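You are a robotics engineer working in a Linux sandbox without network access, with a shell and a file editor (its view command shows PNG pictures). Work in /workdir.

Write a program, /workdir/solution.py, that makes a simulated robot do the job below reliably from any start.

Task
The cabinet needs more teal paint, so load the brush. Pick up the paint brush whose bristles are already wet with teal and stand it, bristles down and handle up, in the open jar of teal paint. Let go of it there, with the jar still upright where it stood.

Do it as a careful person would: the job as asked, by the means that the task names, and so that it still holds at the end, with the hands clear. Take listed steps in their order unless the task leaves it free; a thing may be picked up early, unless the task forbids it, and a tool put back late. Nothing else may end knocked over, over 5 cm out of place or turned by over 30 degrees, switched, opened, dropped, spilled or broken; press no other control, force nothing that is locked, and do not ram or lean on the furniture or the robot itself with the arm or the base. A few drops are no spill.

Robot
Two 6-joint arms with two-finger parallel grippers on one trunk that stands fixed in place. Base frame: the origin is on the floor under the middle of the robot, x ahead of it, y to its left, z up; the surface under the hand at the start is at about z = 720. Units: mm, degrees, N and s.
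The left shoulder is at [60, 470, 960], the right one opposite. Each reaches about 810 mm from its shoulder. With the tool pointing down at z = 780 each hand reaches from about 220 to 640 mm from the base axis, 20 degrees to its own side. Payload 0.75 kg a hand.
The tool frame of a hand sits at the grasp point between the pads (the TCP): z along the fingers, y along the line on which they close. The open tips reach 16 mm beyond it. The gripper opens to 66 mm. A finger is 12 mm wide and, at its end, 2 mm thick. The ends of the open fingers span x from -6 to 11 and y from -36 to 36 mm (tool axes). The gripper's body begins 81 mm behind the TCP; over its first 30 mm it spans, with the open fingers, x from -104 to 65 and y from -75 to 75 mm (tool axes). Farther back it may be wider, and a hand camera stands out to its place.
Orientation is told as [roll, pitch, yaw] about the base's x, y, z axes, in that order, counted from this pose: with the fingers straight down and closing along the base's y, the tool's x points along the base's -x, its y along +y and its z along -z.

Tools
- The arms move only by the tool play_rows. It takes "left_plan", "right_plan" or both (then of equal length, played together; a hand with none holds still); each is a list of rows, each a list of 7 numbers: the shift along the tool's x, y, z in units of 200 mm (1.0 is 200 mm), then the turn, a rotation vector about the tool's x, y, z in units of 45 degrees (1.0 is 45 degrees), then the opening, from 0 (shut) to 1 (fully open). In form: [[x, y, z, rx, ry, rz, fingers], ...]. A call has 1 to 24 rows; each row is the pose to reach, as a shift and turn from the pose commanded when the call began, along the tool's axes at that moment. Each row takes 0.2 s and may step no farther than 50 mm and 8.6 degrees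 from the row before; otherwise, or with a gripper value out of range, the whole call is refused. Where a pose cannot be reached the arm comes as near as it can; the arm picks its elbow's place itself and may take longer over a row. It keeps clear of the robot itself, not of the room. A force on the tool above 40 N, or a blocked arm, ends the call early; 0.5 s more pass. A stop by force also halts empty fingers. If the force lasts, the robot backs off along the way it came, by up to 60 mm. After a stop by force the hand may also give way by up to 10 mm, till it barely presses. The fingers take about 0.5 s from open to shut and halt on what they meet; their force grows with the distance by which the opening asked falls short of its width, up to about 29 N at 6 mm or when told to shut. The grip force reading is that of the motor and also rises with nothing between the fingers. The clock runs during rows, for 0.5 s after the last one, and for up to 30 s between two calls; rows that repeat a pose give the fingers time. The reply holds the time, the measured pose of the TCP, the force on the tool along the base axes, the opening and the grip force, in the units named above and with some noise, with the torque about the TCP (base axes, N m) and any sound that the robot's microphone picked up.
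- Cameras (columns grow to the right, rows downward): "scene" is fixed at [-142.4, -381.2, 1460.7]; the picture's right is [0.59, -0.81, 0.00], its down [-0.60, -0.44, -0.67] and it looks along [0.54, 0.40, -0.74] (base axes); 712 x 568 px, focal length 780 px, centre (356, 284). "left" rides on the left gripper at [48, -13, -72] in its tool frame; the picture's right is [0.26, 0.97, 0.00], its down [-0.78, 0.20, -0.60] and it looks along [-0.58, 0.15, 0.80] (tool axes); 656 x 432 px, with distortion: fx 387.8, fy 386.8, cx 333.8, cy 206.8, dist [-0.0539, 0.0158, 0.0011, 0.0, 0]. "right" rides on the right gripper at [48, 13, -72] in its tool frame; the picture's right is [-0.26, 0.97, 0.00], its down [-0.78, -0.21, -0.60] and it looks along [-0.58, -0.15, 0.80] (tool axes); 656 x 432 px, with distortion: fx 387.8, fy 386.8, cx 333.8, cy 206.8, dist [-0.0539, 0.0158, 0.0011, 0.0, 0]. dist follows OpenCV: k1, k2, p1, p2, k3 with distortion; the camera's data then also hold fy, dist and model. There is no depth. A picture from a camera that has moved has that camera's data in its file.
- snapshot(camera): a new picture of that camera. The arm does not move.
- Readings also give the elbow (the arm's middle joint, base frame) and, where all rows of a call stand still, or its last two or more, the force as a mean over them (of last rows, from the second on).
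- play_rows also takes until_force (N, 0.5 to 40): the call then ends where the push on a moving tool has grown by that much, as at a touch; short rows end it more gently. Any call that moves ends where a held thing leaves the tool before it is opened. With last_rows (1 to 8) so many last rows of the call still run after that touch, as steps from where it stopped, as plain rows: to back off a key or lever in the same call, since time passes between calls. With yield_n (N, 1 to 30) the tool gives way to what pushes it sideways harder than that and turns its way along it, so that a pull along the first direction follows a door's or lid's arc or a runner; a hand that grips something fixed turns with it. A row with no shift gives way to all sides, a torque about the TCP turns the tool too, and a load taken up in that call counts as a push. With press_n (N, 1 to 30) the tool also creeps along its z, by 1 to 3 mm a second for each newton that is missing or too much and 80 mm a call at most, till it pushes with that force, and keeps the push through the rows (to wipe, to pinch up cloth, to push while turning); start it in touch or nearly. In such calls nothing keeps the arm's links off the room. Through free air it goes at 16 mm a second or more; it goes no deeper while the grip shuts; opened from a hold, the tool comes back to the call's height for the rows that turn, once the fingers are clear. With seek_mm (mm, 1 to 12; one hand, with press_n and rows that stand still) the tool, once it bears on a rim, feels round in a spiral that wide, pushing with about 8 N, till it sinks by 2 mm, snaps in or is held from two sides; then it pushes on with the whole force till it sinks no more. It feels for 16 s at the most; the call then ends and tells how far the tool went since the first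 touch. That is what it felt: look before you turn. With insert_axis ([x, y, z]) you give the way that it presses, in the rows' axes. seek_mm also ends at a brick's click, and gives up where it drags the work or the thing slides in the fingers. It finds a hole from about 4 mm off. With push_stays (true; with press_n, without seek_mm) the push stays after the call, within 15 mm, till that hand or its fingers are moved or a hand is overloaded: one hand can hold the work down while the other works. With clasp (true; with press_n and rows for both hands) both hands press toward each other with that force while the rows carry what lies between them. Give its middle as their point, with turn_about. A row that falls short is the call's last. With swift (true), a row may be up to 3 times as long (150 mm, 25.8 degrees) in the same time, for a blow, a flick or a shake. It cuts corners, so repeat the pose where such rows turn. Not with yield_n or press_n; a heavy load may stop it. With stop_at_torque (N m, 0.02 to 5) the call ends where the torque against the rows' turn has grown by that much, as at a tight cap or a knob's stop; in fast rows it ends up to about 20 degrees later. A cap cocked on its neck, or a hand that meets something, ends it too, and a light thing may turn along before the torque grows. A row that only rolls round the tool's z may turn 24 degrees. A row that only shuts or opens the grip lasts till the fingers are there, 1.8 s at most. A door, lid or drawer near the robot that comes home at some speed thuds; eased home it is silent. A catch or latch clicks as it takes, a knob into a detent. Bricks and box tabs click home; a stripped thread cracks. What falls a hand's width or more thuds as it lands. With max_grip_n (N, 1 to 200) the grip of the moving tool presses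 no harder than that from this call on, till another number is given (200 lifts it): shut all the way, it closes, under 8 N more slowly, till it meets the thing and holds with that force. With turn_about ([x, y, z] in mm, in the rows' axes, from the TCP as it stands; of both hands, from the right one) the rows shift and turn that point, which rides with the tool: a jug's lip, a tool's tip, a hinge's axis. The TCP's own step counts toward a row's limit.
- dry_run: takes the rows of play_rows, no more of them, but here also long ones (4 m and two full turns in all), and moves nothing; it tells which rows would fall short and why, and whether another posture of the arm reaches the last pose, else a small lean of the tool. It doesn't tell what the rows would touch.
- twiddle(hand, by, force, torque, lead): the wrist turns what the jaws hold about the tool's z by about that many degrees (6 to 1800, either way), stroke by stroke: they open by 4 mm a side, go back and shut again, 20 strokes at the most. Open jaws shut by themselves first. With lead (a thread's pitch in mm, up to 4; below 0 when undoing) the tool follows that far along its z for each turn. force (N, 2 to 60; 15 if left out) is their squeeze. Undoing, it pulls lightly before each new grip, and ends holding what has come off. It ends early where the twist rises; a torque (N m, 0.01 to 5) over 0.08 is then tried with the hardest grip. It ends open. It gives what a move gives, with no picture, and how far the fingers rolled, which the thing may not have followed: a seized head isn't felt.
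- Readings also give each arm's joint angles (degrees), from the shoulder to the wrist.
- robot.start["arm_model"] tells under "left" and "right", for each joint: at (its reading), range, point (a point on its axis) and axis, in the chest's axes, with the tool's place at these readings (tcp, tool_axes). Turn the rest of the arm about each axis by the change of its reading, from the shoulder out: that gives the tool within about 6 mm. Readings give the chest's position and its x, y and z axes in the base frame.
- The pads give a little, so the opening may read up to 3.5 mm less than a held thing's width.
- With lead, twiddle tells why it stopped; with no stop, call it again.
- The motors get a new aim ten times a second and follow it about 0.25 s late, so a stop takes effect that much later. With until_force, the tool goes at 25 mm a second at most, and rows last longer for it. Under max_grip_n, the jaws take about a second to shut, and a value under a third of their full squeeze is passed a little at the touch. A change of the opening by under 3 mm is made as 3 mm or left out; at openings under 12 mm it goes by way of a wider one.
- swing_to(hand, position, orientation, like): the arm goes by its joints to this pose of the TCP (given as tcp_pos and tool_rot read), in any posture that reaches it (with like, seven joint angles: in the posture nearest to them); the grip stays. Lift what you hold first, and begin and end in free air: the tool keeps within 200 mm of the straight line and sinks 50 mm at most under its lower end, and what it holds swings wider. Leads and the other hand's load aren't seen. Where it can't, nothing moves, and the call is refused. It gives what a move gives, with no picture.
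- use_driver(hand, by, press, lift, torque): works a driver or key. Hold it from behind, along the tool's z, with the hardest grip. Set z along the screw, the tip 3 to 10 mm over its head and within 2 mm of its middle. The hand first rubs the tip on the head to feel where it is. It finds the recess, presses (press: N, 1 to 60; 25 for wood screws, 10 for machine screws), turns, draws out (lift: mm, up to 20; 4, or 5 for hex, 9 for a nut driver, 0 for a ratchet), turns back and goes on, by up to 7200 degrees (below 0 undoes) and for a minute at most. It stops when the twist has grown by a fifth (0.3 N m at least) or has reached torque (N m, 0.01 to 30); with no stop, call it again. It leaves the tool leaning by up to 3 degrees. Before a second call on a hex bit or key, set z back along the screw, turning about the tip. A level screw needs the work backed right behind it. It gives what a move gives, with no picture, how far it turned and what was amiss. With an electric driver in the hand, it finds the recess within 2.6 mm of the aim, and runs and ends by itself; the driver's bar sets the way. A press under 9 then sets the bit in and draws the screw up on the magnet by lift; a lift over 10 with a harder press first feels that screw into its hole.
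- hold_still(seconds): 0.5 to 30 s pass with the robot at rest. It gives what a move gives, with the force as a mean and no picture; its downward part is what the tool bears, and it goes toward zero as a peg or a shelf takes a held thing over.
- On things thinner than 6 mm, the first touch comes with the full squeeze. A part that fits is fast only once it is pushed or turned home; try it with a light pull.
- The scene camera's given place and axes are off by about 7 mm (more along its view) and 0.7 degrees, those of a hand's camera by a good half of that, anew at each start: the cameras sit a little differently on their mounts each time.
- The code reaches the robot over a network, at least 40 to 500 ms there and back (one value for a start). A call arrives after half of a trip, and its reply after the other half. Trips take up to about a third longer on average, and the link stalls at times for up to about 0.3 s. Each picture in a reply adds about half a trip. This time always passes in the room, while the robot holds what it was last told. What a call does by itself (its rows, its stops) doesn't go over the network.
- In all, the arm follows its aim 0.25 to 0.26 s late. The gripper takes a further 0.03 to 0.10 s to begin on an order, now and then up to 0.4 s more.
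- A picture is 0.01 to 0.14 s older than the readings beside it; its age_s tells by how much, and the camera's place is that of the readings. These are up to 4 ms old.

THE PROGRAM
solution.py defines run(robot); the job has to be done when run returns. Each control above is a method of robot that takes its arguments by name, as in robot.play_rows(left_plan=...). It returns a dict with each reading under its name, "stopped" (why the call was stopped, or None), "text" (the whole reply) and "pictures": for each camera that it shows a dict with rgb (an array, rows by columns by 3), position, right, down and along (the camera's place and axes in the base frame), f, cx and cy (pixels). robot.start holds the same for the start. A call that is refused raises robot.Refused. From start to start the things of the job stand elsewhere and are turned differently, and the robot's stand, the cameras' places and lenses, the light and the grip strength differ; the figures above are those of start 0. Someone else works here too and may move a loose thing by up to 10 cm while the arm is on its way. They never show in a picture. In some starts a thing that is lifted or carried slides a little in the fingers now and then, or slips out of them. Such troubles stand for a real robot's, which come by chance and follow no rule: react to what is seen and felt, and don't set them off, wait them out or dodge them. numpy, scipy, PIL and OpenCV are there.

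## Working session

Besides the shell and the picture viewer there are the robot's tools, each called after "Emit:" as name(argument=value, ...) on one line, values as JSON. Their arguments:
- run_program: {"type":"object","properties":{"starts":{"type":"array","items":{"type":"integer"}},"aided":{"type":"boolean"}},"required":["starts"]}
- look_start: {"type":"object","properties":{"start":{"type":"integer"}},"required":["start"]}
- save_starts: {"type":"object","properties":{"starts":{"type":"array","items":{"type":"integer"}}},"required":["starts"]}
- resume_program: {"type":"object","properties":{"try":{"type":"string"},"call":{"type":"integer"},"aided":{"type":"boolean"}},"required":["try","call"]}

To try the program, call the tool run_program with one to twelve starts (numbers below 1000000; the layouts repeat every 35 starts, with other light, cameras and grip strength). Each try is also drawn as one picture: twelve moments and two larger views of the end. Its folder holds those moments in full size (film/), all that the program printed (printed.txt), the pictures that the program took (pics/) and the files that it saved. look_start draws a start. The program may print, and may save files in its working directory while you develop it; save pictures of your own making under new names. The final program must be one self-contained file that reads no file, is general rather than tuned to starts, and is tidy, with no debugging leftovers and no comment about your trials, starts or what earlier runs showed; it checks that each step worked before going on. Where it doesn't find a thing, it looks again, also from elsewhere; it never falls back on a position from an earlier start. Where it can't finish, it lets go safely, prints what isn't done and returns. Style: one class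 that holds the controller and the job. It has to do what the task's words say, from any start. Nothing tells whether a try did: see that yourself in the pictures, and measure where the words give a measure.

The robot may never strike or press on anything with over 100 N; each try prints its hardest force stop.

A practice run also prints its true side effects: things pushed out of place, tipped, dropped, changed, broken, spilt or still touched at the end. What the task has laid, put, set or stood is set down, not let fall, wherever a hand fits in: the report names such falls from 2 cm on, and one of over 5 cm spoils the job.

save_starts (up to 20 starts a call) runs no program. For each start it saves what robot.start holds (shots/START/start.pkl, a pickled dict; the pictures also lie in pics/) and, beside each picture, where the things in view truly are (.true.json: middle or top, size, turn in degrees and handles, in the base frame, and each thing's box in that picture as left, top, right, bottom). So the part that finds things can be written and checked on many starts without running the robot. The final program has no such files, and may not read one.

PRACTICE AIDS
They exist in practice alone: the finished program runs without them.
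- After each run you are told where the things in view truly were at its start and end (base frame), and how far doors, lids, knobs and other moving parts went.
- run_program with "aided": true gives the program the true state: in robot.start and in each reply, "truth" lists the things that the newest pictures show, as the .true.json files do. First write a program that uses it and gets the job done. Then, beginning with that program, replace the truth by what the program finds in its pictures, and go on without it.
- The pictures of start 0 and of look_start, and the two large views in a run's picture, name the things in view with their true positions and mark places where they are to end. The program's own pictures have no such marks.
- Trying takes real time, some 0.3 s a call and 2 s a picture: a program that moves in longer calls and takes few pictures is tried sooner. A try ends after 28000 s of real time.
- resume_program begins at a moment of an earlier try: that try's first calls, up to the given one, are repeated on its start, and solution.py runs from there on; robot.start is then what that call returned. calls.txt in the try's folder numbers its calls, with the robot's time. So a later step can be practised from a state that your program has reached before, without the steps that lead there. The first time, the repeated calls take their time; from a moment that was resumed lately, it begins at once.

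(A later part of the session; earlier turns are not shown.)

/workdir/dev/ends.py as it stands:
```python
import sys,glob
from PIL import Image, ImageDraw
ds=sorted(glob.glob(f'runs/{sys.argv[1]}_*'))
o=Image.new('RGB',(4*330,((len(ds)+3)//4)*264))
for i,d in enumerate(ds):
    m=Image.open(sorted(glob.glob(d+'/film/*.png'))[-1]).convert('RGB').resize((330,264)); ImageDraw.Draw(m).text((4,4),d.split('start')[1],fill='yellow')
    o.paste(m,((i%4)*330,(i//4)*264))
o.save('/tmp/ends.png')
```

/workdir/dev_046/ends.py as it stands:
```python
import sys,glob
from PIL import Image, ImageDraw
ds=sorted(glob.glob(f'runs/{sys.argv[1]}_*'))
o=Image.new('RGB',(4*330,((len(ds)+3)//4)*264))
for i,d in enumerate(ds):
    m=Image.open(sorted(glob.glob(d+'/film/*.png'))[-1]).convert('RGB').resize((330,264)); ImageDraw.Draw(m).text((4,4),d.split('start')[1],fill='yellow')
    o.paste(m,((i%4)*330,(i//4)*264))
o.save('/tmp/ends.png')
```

```bash
cd /workdir && sh dev/build.sh final && python3 dev/lint.py; cp solution.py final_f.py; mkdir -p dev_077 && cp dev/p_*.py dev_077/; md5sum solution.py; python3 -c "import ast;ast.parse(open('solution.py').read())"; grep -c 'note(' solution.py; cat dev/p_arm.py dev/p_plan.py
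```

```text
unused def __init__
undefined set()
undefined self. set()
81cd61fb11d543326627b2b0192cb971  solution.py
0
FINGERS_DOWN = turn(1, 180)
PADS = shift(z=10)    # a held brush swings about this point of the tool
FLAT, ON_EDGE = np.eye(4), shift(z=10) @ turn(0, 90)    # how a brush can lie on the table


class BrushLoader:
    """Controller and job."""

    def __init__(self, robot):
        self.robot = robot
        self.state = robot.start
        self.arms = {hand: self.read_arm(robot.start, hand) for hand in HANDS}
        self.slack = {hand: np.zeros(6) for hand in HANDS}
        self.fingers = {hand: 1.0 for hand in HANDS}
        self.holder = None      # the hand that holds the brush
        self.seat = None        # the brush's pose in that hand's tool frame
        self.in_hand = None     # the same as measured at the jar, which takes up the arm's own error
        self.jar = None         # the jar's foot
        self.brush = None       # the brush's pose on the table, as if it lay flat
        self.lie = FLAT         # how it really lies there
        self.stood = None       # the brush's pose in the jar, once it may be there
        self.table_views = []   # latest pictures that show where the table is free
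        self.jar_sights = {}    # for each camera: its pose, the jar's pose as it had it, and the edges it saw
        self.tried_grasps = []      # hand and tool pose of each grasp that was set out for
        self.tried_bearings = []    # the ways of leaning the brush that were tried with the present grip

    # ------------------------------------------------------------------ arm geometry

    @staticmethod
    def read_arm(start, hand):
        model = start["arm_model"][hand]
        shoulder, elbow, wrist = np.array(model["point"])[[1, 3, 5]]
        upper = elbow - shoulder
        crank = heading([upper[2], upper @ np.cross(model["axis"][1], UP)]) - model["at"][1]
        limits = np.delete(np.array(model["range"], float), 2, axis=0)
        limits[2, 0], limits[4, 0] = crank + 10, 8.0    # a bent elbow and wrist keep the arm off singular postures
        return {
            "shoulder": shoulder + start["chest position"],
            "lengths": [np.linalg.norm(link) for link in (upper, wrist - elbow, model["tcp"] - wrist)],
            "crank": crank,
            "sign": np.sign(model["axis"][0][2]),
            "limits": limits,
        }

    def forward(self, hand, joints):
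        """Tool pose and elbow position at these joint angles."""
        arm = self.arms[hand]
        (upper, fore, tool), sign = arm["lengths"], arm["sign"]
        elbow = (shift(*arm["shoulder"]) @ turn(2, sign * joints[0])
                 @ turn(1, joints[1] + arm["crank"]) @ shift(z=upper))
        pose = (elbow @ turn(1, joints[2] - arm["crank"]) @ shift(z=fore) @ turn(2, sign * joints[3])
                @ turn(1, joints[4]) @ turn(2, sign * joints[5]) @ shift(z=tool))
        return pose, elbow[:3, 3]

    def inverse(self, hand, pose):
        """Joint angles for a tool pose, elbow up; they may lie outside the joints' ranges."""
        arm = self.arms[hand]
        (upper, fore, tool), sign = arm["lengths"], arm["sign"]
        wrist = pose[:3, 3] - tool * pose[:3, 2] - arm["shoulder"]
        if np.linalg.norm(wrist) > upper + fore + 2:
            return np.full(6, 999.0)
        bend = np.arccos(np.clip((wrist @ wrist - upper ** 2 - fore ** 2) / (2 * upper * fore), -1, 1))
        lean = np.degrees(np.arctan2(np.hypot(*wrist[:2]), wrist[2])
                          - np.arctan2(fore * np.sin(bend), upper + fore * np.cos(bend)))
        rest = (turn(2, heading(wrist)) @ turn(1, lean + np.degrees(bend))).T @ pose
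        return np.array([sign * heading(wrist), lean - arm["crank"], np.degrees(bend) + arm["crank"],
                         sign * heading(rest[:2, 2]), np.degrees(np.arccos(np.clip(rest[2, 2], -1, 1))),
                         sign * heading([-rest[2, 0], rest[2, 1]])])

    def joint_room(self, hand, pose):
        """Degrees left to the nearest joint limit; the shoulder's count double, as it moves least."""
        joints, limits = self.inverse(hand, pose), self.arms[hand]["limits"]
        return (np.minimum(joints - limits[:, 0], limits[:, 1] - joints) * [1, 2, 1, 1, 1, 1]).min()

    def spheres(self, hand, pose):
        """Hand, forearm and upper arm as rows of x, y, z, radius."""
        _, elbow = self.forward(hand, self.inverse(hand, pose))
        own = apply(pose, HAND_SPHERES[:, :3])
        links = np.r_[np.linspace(own[-1], elbow, 7)[1:], np.linspace(elbow, self.arms[hand]["shoulder"], 6)[1:]]
        return np.r_[np.c_[own, HAND_SPHERES[:, 3]], np.c_[links, np.full(len(links), 36.0)]]

    @staticmethod
    def brush_spheres(pose):
        stations = np.arange(10.0, BRUSH_LENGTH, 21.0)
        return np.c_[apply(pose, stations[:, None] * [1, 0, 0]),
                     np.interp(stations, BRUSH_STATIONS, BRUSH_HALF_WIDTHS)]

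    @staticmethod
    def gap_between(first, second):
        distance = np.linalg.norm(first[:, None, :3] - second[None, :, :3], axis=-1)
        return (distance - first[:, None, 3] - second[None, :, 3]).min()

    @staticmethod
    def gap_to_plate(spheres):
        outside = np.maximum(np.maximum(PLATE_LOW - spheres[:, :3], spheres[:, :3] - PLATE_HIGH), 0)
        return (np.linalg.norm(outside, axis=1) - spheres[:, 3]).min()

    def gap_to_jar(self, spheres):
        if self.jar is None:
            return np.inf
        aside = np.linalg.norm(spheres[:, :2] - self.jar[:2], axis=1) - JAR_RADIUS - 2
        above = spheres[:, 2] - TABLE_Z - JAR_HEIGHT
        return (np.hypot(np.maximum(aside, 0), np.maximum(above, 0)) - spheres[:, 3]).min()

    def clearance(self, hand, pose, obstacles=None):
        """Least gap of the arm to table clutter, jar, robot and `obstacles` (spheres)."""
        arm = self.spheres(hand, pose)
        own, body = arm[:len(HAND_SPHERES)], arm[len(FINGER_SPHERES):]
        turrets = np.array([[*(self.arms[side]["shoulder"] - drop * UP), 75.0]
                            for side in HANDS for drop in (30, 100)])
        gaps = [self.gap_to_plate(arm), self.gap_to_jar(arm),
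                (body[:, 2] - body[:, 3]).min() - TABLE_Z - 22,
                self.gap_between(own, np.r_[turrets, arm[-5:]]),
                (own[:, 0] - own[:, 3]).min() - HAND_X_RANGE[0], HAND_X_RANGE[1] - (own[:, 0] + own[:, 3]).max()]
        if obstacles is not None:
            gaps.append(self.gap_between(arm, obstacles) - 25)
        return min(gaps)

    def fits(self, hand, poses, obstacles=None, room=6.0, gap=12.0):
        return all(self.joint_room(hand, pose) >= room and self.clearance(hand, pose, obstacles) >= gap
                   for pose in poses)

    def in_the_way(self, hand):
        """Spheres of the other arm, and of the brush if that arm holds it or it stands in the jar."""
        other = OTHER[hand]
        brush = self.pose(other) @ self.in_hand if self.holder == other else self.stood
        spheres = self.spheres(other, self.pose(other))
        return spheres if brush is None else np.r_[spheres, self.brush_spheres(brush)]

    # ------------------------------------------------------------------ paths

    @staticmethod
    def line(start, end, step=25.0, step_degrees=6.0):
        """Poses along the straight line and the shortest turn, without the start."""
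        twist = twist_between(start, end)
        count = int(max(np.linalg.norm(twist[:3]) / step, np.linalg.norm(twist[3:]) / step_degrees)) + 1
        return [twisted(start, twist * k / count) for k in range(1, count + 1)]

    def lines(self, poses, step=20.0, step_degrees=6.0):
        return [pose for start, end in zip(poses, poses[1:]) for pose in self.line(start, end, step, step_degrees)]

    def raised(self, hand, pose, height):
        """The pose lifted to that height, and drawn towards the shoulder as far as the arm's reach asks."""
        upper, fore, tool = self.arms[hand]["lengths"]
        wrist = pose[:3, 3] - tool * pose[:3, 2] - self.arms[hand]["shoulder"]
        rise, reach = max(0.0, height - pose[2, 3]), max(np.linalg.norm(wrist), 0.96 * (upper + fore))
        pull = max(0.0, np.hypot(*wrist[:2]) - np.sqrt(max(0.0, reach ** 2 - (wrist[2] + rise) ** 2)))
        return shift(*(rise * UP - pull * unit(wrist * [1, 1, 0]))) @ pose

    def paths(self, hand, start, end):
        """Ways to a pose: straight; straight, but turning as the joints would; by the joints alone."""
        yield self.line(start, end)
        first, last = self.inverse(hand, start), self.inverse(hand, end)
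        count = int(max(np.abs(last - first).max() / 5, np.linalg.norm((end - start)[:3, 3]) / 22)) + 1
        swing = [self.forward(hand, joints)[0] for joints in np.linspace(first, last, count + 1)[1:]]
        yield list(self.placed(swing, np.linspace(start[:3, 3], end[:3, 3], count + 1)[1:]))
        yield swing

    def leg(self, hand, start, end, obstacles, lowest):
        """The first of these ways that is smooth for the joints and keeps clear of everything, or None."""
        room = min(2.0, self.joint_room(hand, start) - 1)
        gap = min(15.0, self.clearance(hand, start, obstacles) - 3, self.clearance(hand, end, obstacles) - 3)
        lowest = min(lowest, start[2, 3] - 5, end[2, 3] - 5)
        for path in self.paths(hand, start, end):
            joints = np.array([self.inverse(hand, pose) for pose in [start] + path])
            if (np.abs(np.diff(joints, axis=0)).max() < 14 and min(pose[2, 3] for pose in path) >= lowest
                    and self.fits(hand, path, obstacles, room, gap)):
                return path
        return None

    def route(self, hand, start, end, obstacles, lowest=CARRY_Z - 20):
        """A path that goes up, across and down as far as it has to, or None."""
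        raised = partial(self.raised, hand)
        detours = [[raised(start, height), raised(end, height)] for height in (lowest + 10, 1060, 1140)]
        if min(start[2, 3], end[2, 3]) > 890:
            detours += [[raised(start, lowest + 10)], [raised(end, lowest + 10)], []]
        detours.append([raised(start, CARRY_Z), self.parking_pose(hand), raised(end, CARRY_Z)])
        for detour in detours:
            stops = [start] + [pose for pose in detour if not np.allclose(pose, start) and not np.allclose(pose, end)]
            if not self.fits(hand, stops[1:], obstacles, 2.0, 5.0):
                continue
            legs = [self.leg(hand, here, there, obstacles, lowest) for here, there in zip(stops, stops[1:] + [end])]
            if all(legs):
                return sum(legs, [])
        return None

    def parking_pose(self, hand):
        x, y, z = self.arms[hand]["shoulder"]
        return shift(x + 250, y * 0.9, z + 120) @ FINGERS_DOWN

    # ------------------------------------------------------------------ moving

    def pose(self, hand):
        pose = shift(*self.state[hand + "_tcp_pos"])
        pose[:3, :3] = Rotation.from_euler("xyz", self.state[hand + "_tool_rot"], degrees=True).as_matrix()
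        return pose @ FINGERS_DOWN

    def opening(self, hand):
        return self.state[hand + "_opening"]

    def play(self, hand, twists, **options):
        rows = [[*(twist[:3] / 200), *(twist[3:] / 45), self.fingers[hand]] for twist in twists]
        try:
            self.state = self.robot.play_rows(**{hand + "_plan": np.array(rows).tolist()}, **options)
        except self.robot.Refused as refusal:
            raise Setback(f"a move was refused ({refusal})") from None
        if self.holder == hand and self.opening(hand) < LEAST_HELD_WIDTH:
            self.holder = None
            if np.linalg.norm((self.pose(hand) @ self.in_hand)[:2, 3] - self.jar[:2]) < JAR_RADIUS:
                self.stood = self.standing(0.0, 0.0)
            raise Setback("the brush slipped out of the fingers")

    def follow(self, hand, path, **options):
        """Go along a path, leading each joint by its dead band; tells whether it ran to its end."""
        joints, slack = self.inverse(hand, self.pose(hand)), self.slack[hand]
        aims = [self.forward(hand, joints + JOINT_SAG + slack)[0]]
        first = joints
        for pose in path:
            before, joints = joints, self.inverse(hand, pose)
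            if np.abs(joints - before).max() > 40:
                raise Setback("a pose is out of the arm's reach")
            slack = np.clip(slack + 5 * (joints - before), -DEAD_BAND, DEAD_BAND)
            aims += self.line(aims[-1], self.forward(hand, joints + JOINT_SAG + slack)[0], 45.0, 8.0)
        done, base = True, 0
        while done and base < len(aims) - 1:
            chunk = [twist_between(aims[base], aim) for aim in aims[base + 1:base + 25]]
            turned = np.array([np.linalg.norm(twist[3:]) for twist in chunk])
            chunk = chunk[:max(1, int(np.cumprod(turned < 120).sum()))]
            self.play(hand, chunk, **options)
            base += len(chunk)
            done = not self.state["stopped"] and "out of reach" not in self.state["text"]
        reached = self.inverse(hand, self.pose(hand))
        lagging = np.where(np.abs(reached - first) < 0.5, joints - reached, 0)
        self.slack[hand] = np.clip(slack + lagging, -DEAD_BAND, DEAD_BAND)
        self.note("follow", hand, path[-1], len(path))
        return done

    def move(self, hand, path):
        if not self.follow(hand, path):
            raise Setback(f"the {hand} arm did not get through ({self.state['stopped'] or 'out of reach'})")

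    def ease_off(self, hand, push):
        """Take back a part of the command (base frame) that the hand could not follow."""
        rows = int(np.linalg.norm(push) / 20) + 1
        self.play(hand, np.linspace(0, np.r_[-push @ self.pose(hand)[:3, :3], 0, 0, 0], rows + 1)[1:])

    def settle(self, hand, target, point=(0, 0, 0), tolerance=2.5, step=25.0):
        """Go straight to a pose and correct until `point` (tool frame) is within the tolerance."""
        push = np.zeros(3)
        for _ in range(4):
            self.move(hand, self.line(self.pose(hand), target, step))
            if np.linalg.norm(apply(self.pose(hand), point) - apply(target, point)) < tolerance:
                return
            push += (target - self.pose(hand))[:3, 3]
            if np.linalg.norm(push) > 25 or (push[2] < -5 and self.state[hand + "_force"][2] > 16):
                self.ease_off(hand, push)
                raise Setback(f"something is in the {hand} hand's way")

    def touch_down(self, hand, target, leeway):
        """Step down until the hand or its load rests, at most `leeway` below `target`, and take the push off."""
        push = np.zeros(3)
        for _ in range(20):
            height = (self.pose(hand) - target)[2, 3]
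            goal = shift(z=height - (3.0 if height < 10 else 4.5)) @ target
            if not self.follow(hand, [goal]):
                return
            lag = (goal - self.pose(hand))[:3, 3]
            push = lag + (push if lag[2] < -1.5 else 0)
< truncated lines 274-333 >
...), heading(seen[:3, 0]))

    def on_table(self, pose):
        neck = apply(pose, [NECK, 0, 0])
        return self.lying([*neck[:2], BRUSH_AXIS_Z], heading(pose[:3, 0]))

    def standing(self, bearing, height, lean=LEAN, gap=None):
        """Pose of the brush over the jar's floor, leaning towards `bearing`: in the middle, or `gap` from the rim."""
        offset = 0.0 if gap is None else RIM_CONTACT - gap - (JAR_HEIGHT - JAR_FLOOR) * np.tan(np.radians(lean))
        return shift(*self.jar) @ turn(2, bearing) @ shift(offset, 0, JAR_FLOOR + height) @ turn(1, lean - 90)

    @staticmethod
    def grip(station, tilt, roll, side):
        """Tool pose in the lying brush's frame with the fingertips on the table.

        With a positive tilt the fingers point towards the bristles; `side` turns the hand half round.
        """
        turned = turn(0, roll) @ turn(1, tilt) @ FINGERS_DOWN @ turn(2, side)
        tips = apply(turned, FINGER_CORNERS)
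        lowest = tips[tips[:, 2].argmin()]
        pad = tips.mean(axis=0) - 3 * turned[:3, 2]
        drop = lowest[2] - 10 * abs(np.sin(np.radians(roll)))
        return shift(station - pad[0], -pad[1], TABLE_Z - BRUSH_AXIS_Z - drop) @ turned

    def first_lift(self, brush, grip):
        """Tool poses that take the brush off the table and out from under the base plate."""
        spheres = self.brush_spheres(brush)
        out = max(0.0, PLATE_HIGH[0] + 15 - (spheres[:, 0] - spheres[:, 3]).min())
        return [shift(z=22) @ brush @ grip, shift(out, 0, 22) @ brush @ grip]

    def lift_poses(self, hand, brush, grip):
        """Tool poses from the table on up to carrying height, or None if something is in the way."""
        poses = self.first_lift(brush, grip)
        poses += [self.raised(hand, poses[-1], height) for height in (poses[-1][2, 3] + 60, CARRY_Z)]
        return poses if self.can_carry(hand, poses, grip) else None

    @staticmethod
    def watching_pose(target, bearing, slope, distance):
        """Tool pose whose camera looks at `target` along `bearing`, `slope` degrees off straight down."""
        turned = turn(2, bearing) @ turn(1, CAMERA_PITCH - slope) @ FINGERS_DOWN
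        sight = apply(turned @ turn(1, -CAMERA_PITCH), UP)
        return shift(*(target - distance * sight - apply(turned, CAMERA_IN_TOOL))) @ turned

    def times_tried(self, hand, grasp):
        """How often this hand has set out for much the same grasp."""
        twists = [twist_between(tried, grasp) for side, tried in self.tried_grasps if side == hand]
        return sum(np.linalg.norm(twist[:3]) < 30 and np.linalg.norm(twist[3:]) < 12 for twist in twists)

    def grasp_quality(self, hand, brush, grip, gap):
        """How much room a grasp has for joints and hand, with the pose to look from first; None if too little."""
        grasp = brush @ grip
        poses = [grasp] + [self.raised(hand, grasp, grasp[2, 3] + height) for height in (30, 75, 100)]
        if self.times_tried(hand, grasp) >= TRIES_PER_GRASP or not self.fits(hand, poses, room=7.0, gap=gap):
            return None
        bearing = heading(np.cross(grasp[:3, 1], UP))
        along_brush = (bearing - 90, bearing + 90) if self.only_slides(grip) else (bearing,)
        middle = apply(brush, [BRUSH_LENGTH / 2, 0, 0])
        for slope, distance, bearing in itertools.product((10, 25, -5, 40, 50, -20, 60), (270, 330), along_brush):
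            outlook = self.watching_pose(middle, bearing, slope, distance)
            if (outlook[2, 3] > TABLE_Z + JAR_HEIGHT + 45 and self.fits(hand, [outlook])
                    and self.leg(hand, outlook, poses[-1], None, 0.0)):
                room, clear = self.joint_room(hand, grasp), min(self.clearance(hand, pose) for pose in poses)
                return min(room, 25) + min(clear, 30), outlook
        return None

    def insertion_poses(self, bearing, in_hand):
        """Tool poses over the jar, at rest in it and drawn back from the brush."""
        to_tool = np.linalg.inv(in_hand)
        rest = self.standing(bearing, 0, gap=0.0) @ to_tool
        return [self.standing(bearing, HOVER_HEIGHT) @ to_tool, self.standing(bearing, 0) @ to_tool,
                rest, rest @ shift(z=-RETREAT)]

    def bearings(self, hand, in_hand, start):
        """Directions in which this hand can lean the brush in the jar, as (quality, bearing), best first."""
        options = []
        for bearing in range(0, 360, 15):
            poses = self.insertion_poses(bearing, in_hand)
            room = min(self.joint_room(hand, pose) for pose in poses)
            if room >= 9 and self.fits(hand, poses):
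                swing = np.abs(self.inverse(hand, poses[0]) - self.inverse(hand, start))[3:].max()
                clear = min(self.clearance(hand, pose) for pose in poses)
                options.append((min(room, 30) + min(clear, 25) - swing / 12, bearing))
        return sorted(options, reverse=True)

    def lookouts(self, watcher, obstacles, blockers):
        """Poses from which a hand sees the jar and what is over it past the blockers: (direction, quality, pose)."""
        over_jar = self.jar + np.outer([JAR_HEIGHT, 135, 175, 215], UP)
        found = []
        for direction in range(0, 360, 10):
            foot = [self.jar - JAR_RADIUS * turn(2, direction + side)[:3, 0] for side in (0, -60, 60)]
            options = []
            for slope, distance in ((68, 350), (58, 330), (68, 290), (48, 340), (62, 420), (50, 420), (62, 510)):
                pose = self.watching_pose(self.jar + 140 * UP, direction, slope, distance)
                rays = np.linspace(np.r_[over_jar, foot], apply(pose, CAMERA_IN_TOOL), 40)
                rays = np.concatenate([rays, np.zeros((40, 7, 1))], axis=2)
                past_plate = self.gap_to_plate(rays.reshape(-1, 4))
                if (past_plate > 3 and self.fits(watcher, [pose], obstacles, gap=15.0)
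                        and self.gap_between(rays[:, :5].reshape(-1, 4), blockers) > 10):
                    options.append((direction, min(past_plate, 24) / 20 - max(distance, 350) / 150, pose))
            if options:
                found.append(max(options, key=lambda option: option[1]))
        return sorted(found, key=lambda option: -option[1])

    def lookout_pair(self, holder, bearing, in_hand):
        """Two lookouts well apart that the other hand can reach, or None.

        The first shows the brush's flat face; the last, where the hand stays, shows its lean.
        """
        def alike(one, other):
            return abs(np.cos(np.radians(one - other)))

        watcher, poses = OTHER[holder], self.insertion_poses(bearing, in_hand)
        working = [self.spheres(holder, pose) for pose in poses]
        obstacles = np.concatenate(working + [self.brush_spheres(poses[0] @ in_hand)])
        blockers = np.concatenate([spheres[len(FINGER_SPHERES):] for spheres in working[:3]])
        from_scene = heading(self.jar - self.robot.start["pictures"]["scene"]["position"])
        pairs = []
        for first, last in itertools.permutations(self.lookouts(watcher, obstacles, blockers), 2):
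            apart = abs(wrap(first[0] - last[0]))
            if 20 <= apart <= 120:
                quality = (min(apart, 60) / 40 - apart / 300 + first[1] / 2 + last[1]
                           + min(alike(first[0], bearing), 0.7) - abs(alike(last[0], bearing) - 0.55)
                           - alike(last[0], from_scene) / 2)
                pairs.append((quality, [first[2], last[2]]))
        for _, pair in sorted(pairs, key=lambda option: -option[0])[:5]:
            stops = [self.parking_pose(watcher), *pair, self.parking_pose(watcher)]
            if all(self.route(watcher, here, there, obstacles) for here, there in zip(stops, stops[1:])):
                return pair
        return None

    def can_reach(self, hand, pose, start=None):
        """Whether a route leads there, from the parking pose unless told otherwise, with the other arm parked."""
        parked = self.spheres(OTHER[hand], self.parking_pose(OTHER[hand]))
        return bool(self.route(hand, self.parking_pose(hand) if start is None else start, pose, parked))

    def plan_insertion(self, hand, in_hand, start, bearings):
        """The first of these bearings to which the brush can be carried and watched, with its lookouts; or None."""
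        for _, bearing in bearings[:6]:
            if self.can_reach(hand, self.insertion_poses(bearing, in_hand)[0], start):
                pair = self.lookout_pair(hand, bearing, in_hand)
                if pair:
                    return bearing, pair
        return None

    def plan_grasp(self, brush, gap=12.0):
        """Hand, grip, outlook and lift of the best grasp from which the brush can be stood in the jar, or None."""
        options = []
        for hand, side, tilt, roll in itertools.product(HANDS, (0, 180), (25, 20, 15, 10), (0, -8, 8)):
            grip = self.grip(NECK, tilt, roll, side)
            grasp = self.grasp_quality(hand, brush, grip, gap)
            lift = grasp and self.lift_poses(hand, brush, grip)
            bearings = lift and self.bearings(hand, np.linalg.inv(grip), lift[-1])
            if bearings:
                quality = grasp[0] + bearings[0][0] + tilt / 2 - 3 * abs(roll) - side / 20
                options.append((quality, hand, grip, grasp[1], lift, bearings))
        for _, hand, grip, outlook, lift, bearings in sorted(options, key=lambda option: -option[0]):
            if self.can_reach(hand, outlook) and self.plan_insertion(hand, np.linalg.inv(grip), lift[-1], bearings):
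                return hand, grip, outlook, lift
        return None

    def can_carry(self, hand, poses, grip):
        """Whether arm and brush pass along these poses."""
        path = self.lines(poses, 40.0, 15.0)
        brush = np.concatenate([self.brush_spheres(pose @ np.linalg.inv(grip)) for pose in path])
        return (self.gap_to_jar(brush) > min(8.0, self.gap_to_jar(self.brush_spheres(self.brush)) - 2)
                and self.fits(hand, path, room=4.0, gap=5.0))

    def is_free(self, brush):
        """Whether a recent picture shows bare table, or just the wet brush, all over this footprint."""
        patch = apply(brush, self.grid((-20, -40), (BRUSH_LENGTH + 21, 41), 10.0, -5.0))
        own = apply(np.linalg.inv(self.brush), patch)
        free = (np.abs(own[:, 1]) < 42) & (np.abs(own[:, 0] - BRUSH_LENGTH / 2) < BRUSH_LENGTH / 2 + 22)
        for view in self.table_views:
            warmth, seen = self.sample(dict(view, hidden=view["dark"]), patch)
            free |= seen & (np.abs(warmth) < 0.04)
        return free.mean() > 0.97

    def is_borne(self, brush, stations):
        """Whether these stations lie no nearer than jar or brush did; the table's near edge is hard to see."""
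        edge = min(self.jar[0] - JAR_RADIUS, apply(self.brush, [BRUSH_LENGTH / 2, 0, 0])[0])
        return apply(brush, np.outer(stations, [1, 0, 0]))[:, 0].min() > edge

    def free_spots(self):
        """Places on the table near the brush's own where it could lie, nearest first."""
        neck, yaw = apply(self.brush, [NECK, 0, 0]), heading(self.brush[:3, 0])
        moves = itertools.product((0, 50, 100, 150, -50, -100, -150), range(-180, 181, 60), (0, 35, -35, 70, -70))
        for dx, dy, turned in sorted(moves, key=lambda move: np.hypot(*move[:2]) + abs(move[2])):
            spot = self.lying(neck + [dx, dy, 0], yaw + turned)
            spheres = self.brush_spheres(spot)
            if (spheres[:, 0].min() > PLATE_HIGH[0] + 25 and self.gap_to_jar(spheres) > 45
                    and apply(spot, [NECK, 0, 0])[0] > PLATE_HIGH[0] + 115
                    and self.is_borne(spot, (BRISTLE_END, NECK)) and self.is_free(spot)):
                yield spot

    def way_down(self, hand, grip, spot, slant):
        """Tool poses that set the held brush on its tips at a slant and fold it flat; None if they are not clear."""
        pads, slanted = (grip @ PADS)[:3, 3], spot @ turn(1, -slant)
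        arc = [apply(spot @ shift(x=-0.4 * angle) @ turn(1, -angle), pads) for angle in range(slant, -1, -5)]
        fold = [shift(*(point - apply(slanted, pads))) @ slanted @ grip for point in arc]
        fold = [shift(z=max(0.0, TABLE_Z - apply(pose, FINGER_CORNERS)[:, 2].min())) @ pose for pose in fold]
        if (self.gap_to_jar(self.brush_spheres(spot)) < 10 or not self.fits(hand, fold, room=4.0, gap=5.0)
                or (slant and not self.is_borne(spot, [-0.4 * slant]))):
            return None
        lift = self.lift_poses(hand, fold[0] @ np.linalg.inv(grip), grip)
        return lift and lift[::-1] + [shift(z=15) @ pose for pose in fold] + fold[-1:]

    def shunting_grips(self):
        """Grips that serve to move the brush on the table, as (drawback, grip)."""
        ways = itertools.product((NECK, 89.0, 64.0, 185.0), (0, 15, -15, -28, 28, -42, 42), (0, -10, 10, -20, 20))
        return [(abs(roll) + abs(tilt) / 5 + abs(station - 110) / 4, self.grip(station, tilt, roll, side))
                for (station, tilt, roll), side in itertools.product(ways, (0, 180))]

    def sliding_grips(self):
        """Tool poses with both fingertips on top of the brush's head and the hand leaning aside, likewise."""
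        on_head = shift(FERRULE_END - 7, 0, 2 * BRUSH_HALF_THICKNESS)
        return [(tilt / 5, on_head @ turn(2, across) @ self.grip(0, tilt, 0, 0))
                for across in (90, -90) for tilt in (10, 22, 34, 46)]

    @staticmethod
    def only_slides(grip):
        return abs(grip[0, 1]) > 0.7

    def plan_shunt(self, grips, gap, spots):
        """For a brush that lies awkwardly: hand, grip, outlook and the way to a better spot, or None."""
        options = []
        for hand, (drawback, grip) in itertools.product(HANDS, grips):
            grasp = self.grasp_quality(hand, self.brush, grip, gap)
            if grasp:
                options.append((grasp[0] - drawback, hand, grip, grasp[1]))
        options.sort(key=lambda option: -option[0])
        for spot in itertools.islice(self.free_spots(), spots if options else 0):
            if self.plan_grasp(spot, 22.0):
                for _, hand, grip, outlook in options:
                    lifted = self.first_lift(self.brush, grip) + [shift(z=30) @ spot @ grip]
                    way = ([self.brush @ grip] if self.only_slides(grip) else lifted) + [spot @ grip]
                    if self.can_carry(hand, way, grip) and self.can_reach(hand, outlook):
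                        return hand, grip, outlook, way
        return None

    def plan_pick(self):
        """Hand, grip, outlook, and the way to carry the brush: up, or to a better spot first; or None."""
        for gap, spots in ((12.0, 16), (5.0, 70)):
            plan = (self.plan_grasp(self.brush, gap) or self.plan_shunt(self.shunting_grips(), gap, spots)
                    or self.plan_shunt(self.sliding_grips(), gap, spots))
            if plan:
                return plan
        return None
```

Emit:
run_program(starts=[11306,12000,12036,12072,12108,12144,12180,12216,12252,12288,12324,12360])

```text
start 11306: the program ran to its end; ended at 138 s after 88 calls; force stops 0; side effects: none; picture: runs/077_start11306/film.png
truly, at the start (base frame, mm): wet paint brush middle [324.0, 95.0, 727.0], turned 123.0 degrees; teal paint jar middle [394.0, -77.0, 764.0], turned 88.0 degrees; teal paint jar lid middle [475.0, -197.0, 727.0], turned -90.0 degrees; black rag middle [470.0, -357.0, 734.0], its own corners [[495.0, -351.0, 721.0], [501.0, -296.0, 721.0], [393.0, -324.0, 721.0], [474.0, -455.0, 721.0]], 42% lying open; used stir stick middle [440.0, 308.0, 722.0], turned -85.0 degrees
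truly, at the end (base frame, mm): wet paint brush middle [428.0, -97.0, 822.0], turned 149.0 degrees; teal paint jar middle [394.0, -77.0, 764.0], turned 88.0 degrees; coral paint jar middle [459.0, -539.0, 754.0], turned -50.0 degrees; black rag middle [470.0, -357.0, 734.0], its own corners [[495.0, -351.0, 721.0], [501.0, -296.0, 721.0], [393.0, -324.0, 721.0], [474.0, -455.0, 721.0]], 42% lying open; used stir stick middle [440.0, 308.0, 722.0], turned -85.0 degrees; pink rag middle [555.0, -398.0, 734.0], its own corners [[552.0, -424.0, 721.0], [498.0, -435.0, 721.0], [516.0, -324.0, 721.0], [654.0, -393.0, 721.0]], 42% lying open; sanding block middle [550.0, 338.0, 735.0], turned -75.0 degrees
truly, parts that move: mirror door turns from 0 (shut) to 120 (open) degrees: 0 at the start, 0 to 0 on the way, 0 at the end
Setback: the brush slipped out of the fingers.
Done: the brush stands in the jar.

start 12000: the program ran to its end; ended at 121 s after 73 calls; force stops 0; side effects: none; picture: runs/077_start12000/film.png
truly, at the start (base frame, mm): wet paint brush middle [462.0, 235.0, 727.0], turned 168.0 degrees; teal paint jar middle [366.0, -25.0, 764.0], turned 171.0 degrees; used stir stick middle [497.0, 380.0, 722.0], turned -85.0 degrees; teal paint jar lid middle [532.0, -125.0, 727.0], turned -90.0 degrees; water mister trigger middle [690.0, 419.0, 900.0], turned to -0.0 degrees (shut 0.0, open 20.0); sanding block middle [607.0, 410.0, 735.0], turned -75.0 degrees; water mister middle [690.0, 450.0, 832.0], turned 90.0 degrees; narrow paint brush middle [699.0, 182.0, 725.0], turned -94.0 degrees
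truly, at the end (base frame, mm): wet paint brush middle [397.0, -49.0, 822.0], turned 142.0 degrees; teal paint jar middle [366.0, -25.0, 764.0], turned 171.0 degrees; black rag middle [470.0, -407.0, 734.0], its own corners [[495.0, -401.0, 721.0], [501.0, -346.0, 721.0], [393.0, -374.0, 721.0], [474.0, -505.0, 721.0]], 42% lying open; coral paint jar middle [459.0, -589.0, 754.0], turned -50.0 degrees; used stir stick middle [497.0, 380.0, 722.0], turned -85.0 degrees; pink rag middle [556.0, -448.0, 734.0], its own corners [[552.0, -473.0, 721.0], [498.0, -485.0, 721.0], [516.0, -374.0, 721.0], [654.0, -443.0, 721.0]], 42% lying open
truly, parts that move: water mister trigger turns from 0 (shut) to 20 (open) degrees: -0 at the start, -0 to -0 on the way, -0 at the end; mirror door turns from 0 (shut) to 120 (open) degrees: 0 at the start, 0 to 0 on the way, 0 at the end
Setback: the brush is not under the hand.
Done: the brush stands in the jar.

start 12036: the program ran to its end; ended at 131 s after 81 calls; force stops 0; side effects: none; picture: runs/077_start12036/film.png
truly, at the start (base frame, mm): wet paint brush middle [296.0, 144.0, 727.0], turned 72.0 degrees; teal paint jar middle [274.0, -202.0, 764.0], turned -14.0 degrees; teal paint jar lid middle [475.0, -134.0, 727.0], turned -90.0 degrees; used stir stick middle [440.0, 371.0, 722.0], turned -85.0 degrees; black rag middle [470.0, -357.0, 734.0], its own corners [[495.0, -351.0, 721.0], [501.0, -296.0, 721.0], [393.0, -324.0, 721.0], [474.0, -455.0, 721.0]], 42% lying open; narrow paint brush middle [642.0, 173.0, 725.0], turned -94.0 degrees
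truly, at the end (base frame, mm): wet paint brush middle [267.0, -238.0, 836.0], turned 76.0 degrees; teal paint jar middle [275.0, -204.0, 764.0], turned -16.0 degrees; coral paint jar middle [459.0, -539.0, 754.0], turned -50.0 degrees; black rag middle [470.0, -357.0, 734.0], its own corners [[495.0, -351.0, 721.0], [501.0, -296.0, 721.0], [393.0, -324.0, 721.0], [474.0, -455.0, 721.0]], 42% lying open; pink rag middle [555.0, -398.0, 734.0], its own corners [[552.0, -424.0, 721.0], [498.0, -435.0, 721.0], [516.0, -324.0, 721.0], [654.0, -393.0, 721.0]], 42% lying open
truly, parts that move: mirror door turns from 0 (shut) to 120 (open) degrees: 0 at the start, 0 to 0 on the way, 0 at the end; water mister trigger turns from 0 (shut) to 20 (open) degrees: -0 at the start, -0 to -0 on the way, -0 at the end
Setback: the brush slipped out of the fingers.
Done: the brush stands in the jar.

start 12072: the program ran to its end; ended at 114 s after 70 calls; force stops 0; side effects: none; picture: runs/077_start12072/film.png
truly, at the start (base frame, mm): wet paint brush middle [311.0, 222.0, 727.0], turned 136.0 degrees; teal paint jar middle [386.0, 31.0, 764.0], turned -35.0 degrees; narrow paint brush middle [434.0, 474.0, 725.0], turned -49.0 degrees; teal paint jar lid middle [533.0, 139.0, 727.0], turned -45.0 degrees; wide paint brush middle [483.0, 522.0, 728.0], turned -37.0 degrees; sanding block middle [208.0, 570.0, 735.0], turned -30.0 degrees; used stir stick middle [151.0, 471.0, 722.0], turned -40.0 degrees
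truly, at the end (base frame, mm): wet paint brush middle [411.0, 15.0, 838.0], turned 147.0 degrees; teal paint jar middle [386.0, 31.0, 764.0], turned -35.0 degrees; narrow paint brush middle [434.0, 474.0, 725.0], turned -49.0 degrees; sanding block middle [208.0, 570.0, 735.0], turned -30.0 degrees; used stir stick middle [151.0, 471.0, 722.0], turned -40.0 degrees; wide paint brush middle [483.0, 522.0, 728.0], turned -37.0 degrees
truly, parts that move: water mister trigger turns from 0 (shut) to 20 (open) degrees: -0 at the start, -0 to -0 on the way, -0 at the end
Setback: the brush is not under the hand.
Done: the brush stands in the jar.

start 12108: the program ran to its end; ended at 137 s after 93 calls; force stops 0; side effects: none; picture: runs/077_start12108/film.png
truly, at the start (base frame, mm): wet paint brush middle [250.0, 183.0, 727.0], turned -10.0 degrees; teal paint jar middle [366.0, -79.0, 764.0], turned 91.0 degrees; teal paint jar lid middle [475.0, -38.0, 727.0], turned -90.0 degrees; black rag middle [470.0, -407.0, 734.0], its own corners [[495.0, -401.0, 721.0], [501.0, -346.0, 721.0], [393.0, -374.0, 721.0], [474.0, -505.0, 721.0]], 42% lying open
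truly, at the end (base frame, mm): wet paint brush middle [364.0, -116.0, 818.0], turned 87.0 degrees; teal paint jar middle [366.0, -79.0, 764.0], turned 91.0 degrees; black rag middle [470.0, -407.0, 734.0], its own corners [[495.0, -401.0, 721.0], [501.0, -346.0, 721.0], [393.0, -374.0, 721.0], [474.0, -505.0, 721.0]], 42% lying open; used stir stick middle [440.0, 467.0, 722.0], turned -85.0 degrees; coral paint jar middle [459.0, -589.0, 754.0], turned -50.0 degrees; pink rag middle [555.0, -448.0, 734.0], its own corners [[552.0, -474.0, 721.0], [498.0, -485.0, 721.0], [516.0, -374.0, 721.0], [654.0, -443.0, 721.0]], 42% lying open; sanding block middle [550.0, 497.0, 735.0], turned -75.0 degrees
truly, parts that move: mirror door turns from 0 (shut) to 120 (open) degrees: 0 at the start, 0 to 0 on the way, 0 at the end
Moving the brush to where it can be taken by its neck.
Done: the brush stands in the jar.

start 12144: the program ran to its end; ended at 92 s after 65 calls; force stops 0; side effects: none; picture: runs/077_start12144/film.png
truly, at the start (base frame, mm): wet paint brush middle [373.0, 105.0, 727.0], turned -156.0 degrees; teal paint jar middle [349.0, -96.0, 764.0], turned -77.0 degrees; teal paint jar lid middle [520.0, -125.0, 727.0], turned -90.0 degrees; used stir stick middle [485.0, 380.0, 722.0], turned -85.0 degrees; black rag middle [470.0, -407.0, 734.0], its own corners [[495.0, -401.0, 721.0], [501.0, -346.0, 721.0], [393.0, -374.0, 721.0], [474.0, -505.0, 721.0]], 42% lying open; water mister trigger middle [690.0, 419.0, 900.0], turned to -0.0 degrees (shut 0.0, open 20.0); sanding block middle [595.0, 410.0, 735.0], turned -75.0 degrees; narrow paint brush middle [687.0, 182.0, 725.0], turned -94.0 degrees
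truly, at the end (base frame, mm): wet paint brush middle [387.0, -105.0, 822.0], turned 165.0 degrees; teal paint jar middle [349.0, -96.0, 764.0], turned -77.0 degrees; black rag middle [470.0, -407.0, 734.0], its own corners [[495.0, -401.0, 721.0], [501.0, -346.0, 721.0], [393.0, -374.0, 721.0], [474.0, -505.0, 721.0]], 42% lying open; coral paint jar middle [459.0, -589.0, 754.0], turned -50.0 degrees; used stir stick middle [485.0, 380.0, 722.0], turned -85.0 degrees; pink rag middle [555.0, -448.0, 734.0], its own corners [[552.0, -474.0, 721.0], [498.0, -485.0, 721.0], [516.0, -374.0, 721.0], [654.0, -443.0, 721.0]], 42% lying open
truly, parts that move: water mister trigger turns from 0 (shut) to 20 (open) degrees: -0 at the start, -0 to -0 on the way, -0 at the end; mirror door turns from 0 (shut) to 120 (open) degrees: 0 at the start, 0 to 0 on the way, 0 at the end; cabinet drawer slides from 0 (shut) to 130 (open) mm: 0 at the start, 0 to 0 on the way, 0 at the end
Done: the brush stands in the jar.

start 12180: the program ran to its end; ended at 104 s after 64 calls; force stops 0; side effects: none; picture: runs/077_start12180/film.png
truly, at the start (base frame, mm): wet paint brush middle [369.0, -6.0, 727.0], turned 30.0 degrees; teal paint jar middle [306.0, -229.0, 764.0], turned 160.0 degrees; used stir stick middle [440.0, 193.0, 722.0], turned -85.0 degrees; sanding block middle [550.0, 223.0, 735.0], turned -75.0 degrees; teal paint jar lid middle [475.0, -312.0, 727.0], turned -90.0 degrees; black rag middle [470.0, -457.0, 734.0], its own corners [[495.0, -451.0, 721.0], [501.0, -396.0, 721.0], [393.0, -424.0, 721.0], [474.0, -555.0, 721.0]], 42% lying open; narrow paint brush middle [642.0, -5.0, 725.0], turned -94.0 degrees; pink rag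 middle [556.0, -498.0, 734.0], its own corners [[552.0, -523.0, 721.0], [498.0, -535.0, 721.0], [516.0, -424.0, 721.0], [654.0, -493.0, 721.0]], 42% lying open
truly, at the end (base frame, mm): wet paint brush middle [283.0, -204.0, 839.0], turned -10.0 degrees; teal paint jar middle [306.0, -226.0, 764.0], turned 159.0 degrees; black rag middle [470.0, -457.0, 734.0], its own corners [[495.0, -451.0, 721.0], [501.0, -396.0, 721.0], [393.0, -424.0, 721.0], [474.0, -555.0, 721.0]], 42% lying open; teal paint jar lid middle [475.0, -312.0, 727.0], turned -90.0 degrees; coral paint jar middle [459.0, -639.0, 754.0], turned -50.0 degrees; pink rag middle [556.0, -498.0, 734.0], its own corners [[552.0, -523.0, 721.0], [498.0, -535.0, 721.0], [516.0, -424.0, 721.0], [654.0, -493.0, 721.0]], 42% lying open; used stir stick middle [440.0, 193.0, 722.0], turned -85.0 degrees
Done: the brush stands in the jar.

start 12216: the program ran to its end; ended at 257 s after 174 calls; force stops 0; side effects: none; picture: runs/077_start12216/film.png
truly, at the start (base frame, mm): wet paint brush middle [324.0, 95.0, 727.0], turned 123.0 degrees; teal paint jar middle [394.0, -77.0, 764.0], turned 88.0 degrees; teal paint jar lid middle [475.0, -197.0, 727.0], turned -90.0 degrees; black rag middle [470.0, -357.0, 734.0], its own corners [[495.0, -351.0, 721.0], [501.0, -296.0, 721.0], [393.0, -324.0, 721.0], [474.0, -455.0, 721.0]], 42% lying open; used stir stick middle [440.0, 308.0, 722.0], turned -85.0 degrees
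truly, at the end (base frame, mm): wet paint brush middle [400.0, -116.0, 823.0], turned 99.0 degrees; teal paint jar middle [394.0, -78.0, 764.0], turned 89.0 degrees; coral paint jar middle [459.0, -539.0, 754.0], turned -50.0 degrees; black rag middle [470.0, -357.0, 734.0], its own corners [[495.0, -351.0, 721.0], [501.0, -296.0, 721.0], [393.0, -324.0, 721.0], [474.0, -455.0, 721.0]], 42% lying open; used stir stick middle [440.0, 308.0, 722.0], turned -85.0 degrees; pink rag middle [556.0, -398.0, 734.0], its own corners [[552.0, -423.0, 721.0], [498.0, -435.0, 721.0], [516.0, -324.0, 721.0], [654.0, -393.0, 721.0]], 42% lying open; sanding block middle [550.0, 338.0, 735.0], turned -75.0 degrees; teal paint jar lid middle [475.0, -197.0, 727.0], turned -90.0 degrees
truly, parts that move: water mister trigger turns from 0 (shut) to 20 (open) degrees: -0 at the start, -0 to -0 on the way, -0 at the end; mirror door turns from 0 (shut) to 120 (open) degrees: 0 at the start, 0 to 0 on the way, 0 at the end
Setback: the brush slipped out of the fingers.
Setback: the brush is not under the hand.
The brush does not lie where the grasp was planned.
Setback: the brush slipped out of the fingers.
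Moving the brush to where it can be taken by its neck.
Setback: the brush has swung in the fingers.
Done: the brush stands in the jar.

start 12252: the program ran to its end; ended at 101 s after 70 calls; force stops 0; side effects: none; picture: runs/077_start12252/film.png
truly, at the start (base frame, mm): wet paint brush middle [306.0, 146.0, 727.0], turned 142.0 degrees; teal paint jar middle [374.0, -73.0, 764.0], turned 87.0 degrees; used stir stick middle [440.0, 300.0, 722.0], turned -85.0 degrees; sanding block middle [550.0, 330.0, 735.0], turned -75.0 degrees; water mister trigger middle [690.0, 369.0, 900.0], turned to -0.0 degrees (shut 0.0, open 20.0); teal paint jar lid middle [475.0, -205.0, 727.0], turned -90.0 degrees; narrow paint brush middle [642.0, 102.0, 725.0], turned -94.0 degrees
truly, at the end (base frame, mm): wet paint brush middle [401.0, -82.0, 838.0], turned 161.0 degrees; teal paint jar middle [374.0, -73.0, 764.0], turned 87.0 degrees; black rag middle [470.0, -457.0, 734.0], its own corners [[495.0, -451.0, 721.0], [501.0, -396.0, 721.0], [393.0, -424.0, 721.0], [474.0, -555.0, 721.0]], 42% lying open; used stir stick middle [440.0, 300.0, 722.0], turned -85.0 degrees; coral paint jar middle [459.0, -639.0, 754.0], turned -50.0 degrees; sanding block middle [550.0, 330.0, 735.0], turned -75.0 degrees; pink rag middle [556.0, -498.0, 734.0], its own corners [[552.0, -523.0, 721.0], [498.0, -535.0, 721.0], [516.0, -424.0, 721.0], [654.0, -493.0, 721.0]], 42% lying open
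truly, parts that move: water mister trigger turns from 0 (shut) to 20 (open) degrees: -0 at the start, -0 to -0 on the way, -0 at the end; mirror door turns from 0 (shut) to 120 (open) degrees: 0 at the start, 0 to 0 on the way, 0 at the end
Setback: the brush is not under the hand.
Done: the brush stands in the jar.

start 12288: the program ran to its end; ended at 105 s after 79 calls; force stops 0; side effects: none; picture: runs/077_start12288/film.png
truly, at the start (base frame, mm): wet paint brush middle [405.0, 142.0, 727.0], turned -50.0 degrees; teal paint jar middle [271.0, -41.0, 764.0], turned -125.0 degrees; teal paint jar lid middle [481.0, -125.0, 727.0], turned -90.0 degrees; used stir stick middle [446.0, 380.0, 722.0], turned -85.0 degrees; narrow paint brush middle [648.0, 182.0, 725.0], turned -94.0 degrees
truly, at the end (base frame, mm): wet paint brush middle [251.0, -65.0, 838.0], turned 51.0 degrees; teal paint jar middle [271.0, -41.0, 764.0], turned -125.0 degrees; used stir stick middle [446.0, 380.0, 722.0], turned -85.0 degrees; black rag middle [520.0, -407.0, 734.0], its own corners [[545.0, -401.0, 721.0], [551.0, -346.0, 721.0], [443.0, -374.0, 721.0], [524.0, -505.0, 721.0]], 42% lying open; coral paint jar middle [509.0, -589.0, 754.0], turned -50.0 degrees; sanding block middle [556.0, 410.0, 735.0], turned -75.0 degrees
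Setback: the brush slipped out of the fingers.
Done: the brush stands in the jar.

start 12324: the program ran to its end; ended at 93 s after 63 calls; force stops 0; side effects: none; picture: runs/077_start12324/film.png
truly, at the start (base frame, mm): wet paint brush middle [365.0, 156.0, 727.0], turned -57.0 degrees; teal paint jar middle [392.0, -134.0, 764.0], turned -9.0 degrees; teal paint jar lid middle [538.0, -75.0, 727.0], turned -90.0 degrees
truly, at the end (base frame, mm): wet paint brush middle [418.0, -149.0, 838.0], turned 149.0 degrees; teal paint jar middle [392.0, -134.0, 764.0], turned -9.0 degrees; used stir stick middle [503.0, 430.0, 722.0], turned -85.0 degrees
Done: the brush stands in the jar.

start 12360: the program ran to its end; ended at 161 s after 86 calls; force stops 0; side effects: none; picture: runs/077_start12360/film.png
truly, at the start (base frame, mm): wet paint brush middle [322.0, 49.0, 727.0], turned 91.0 degrees; teal paint jar middle [440.0, -98.0, 764.0], turned -86.0 degrees; teal paint jar lid middle [564.0, -75.0, 727.0], turned -90.0 degrees
truly, at the end (base frame, mm): wet paint brush middle [479.0, -99.0, 817.0], turned -179.0 degrees; teal paint jar middle [443.0, -100.0, 764.0], turned -88.0 degrees; used stir stick middle [529.0, 430.0, 722.0], turned -85.0 degrees
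Setback: the brush is not under the hand.
Setback: the brush has been moved under the hand.
Done: the brush stands in the jar.
```

```bash
cd /workdir && python3 dev/ends.py 077
```

```text
(no output)
```

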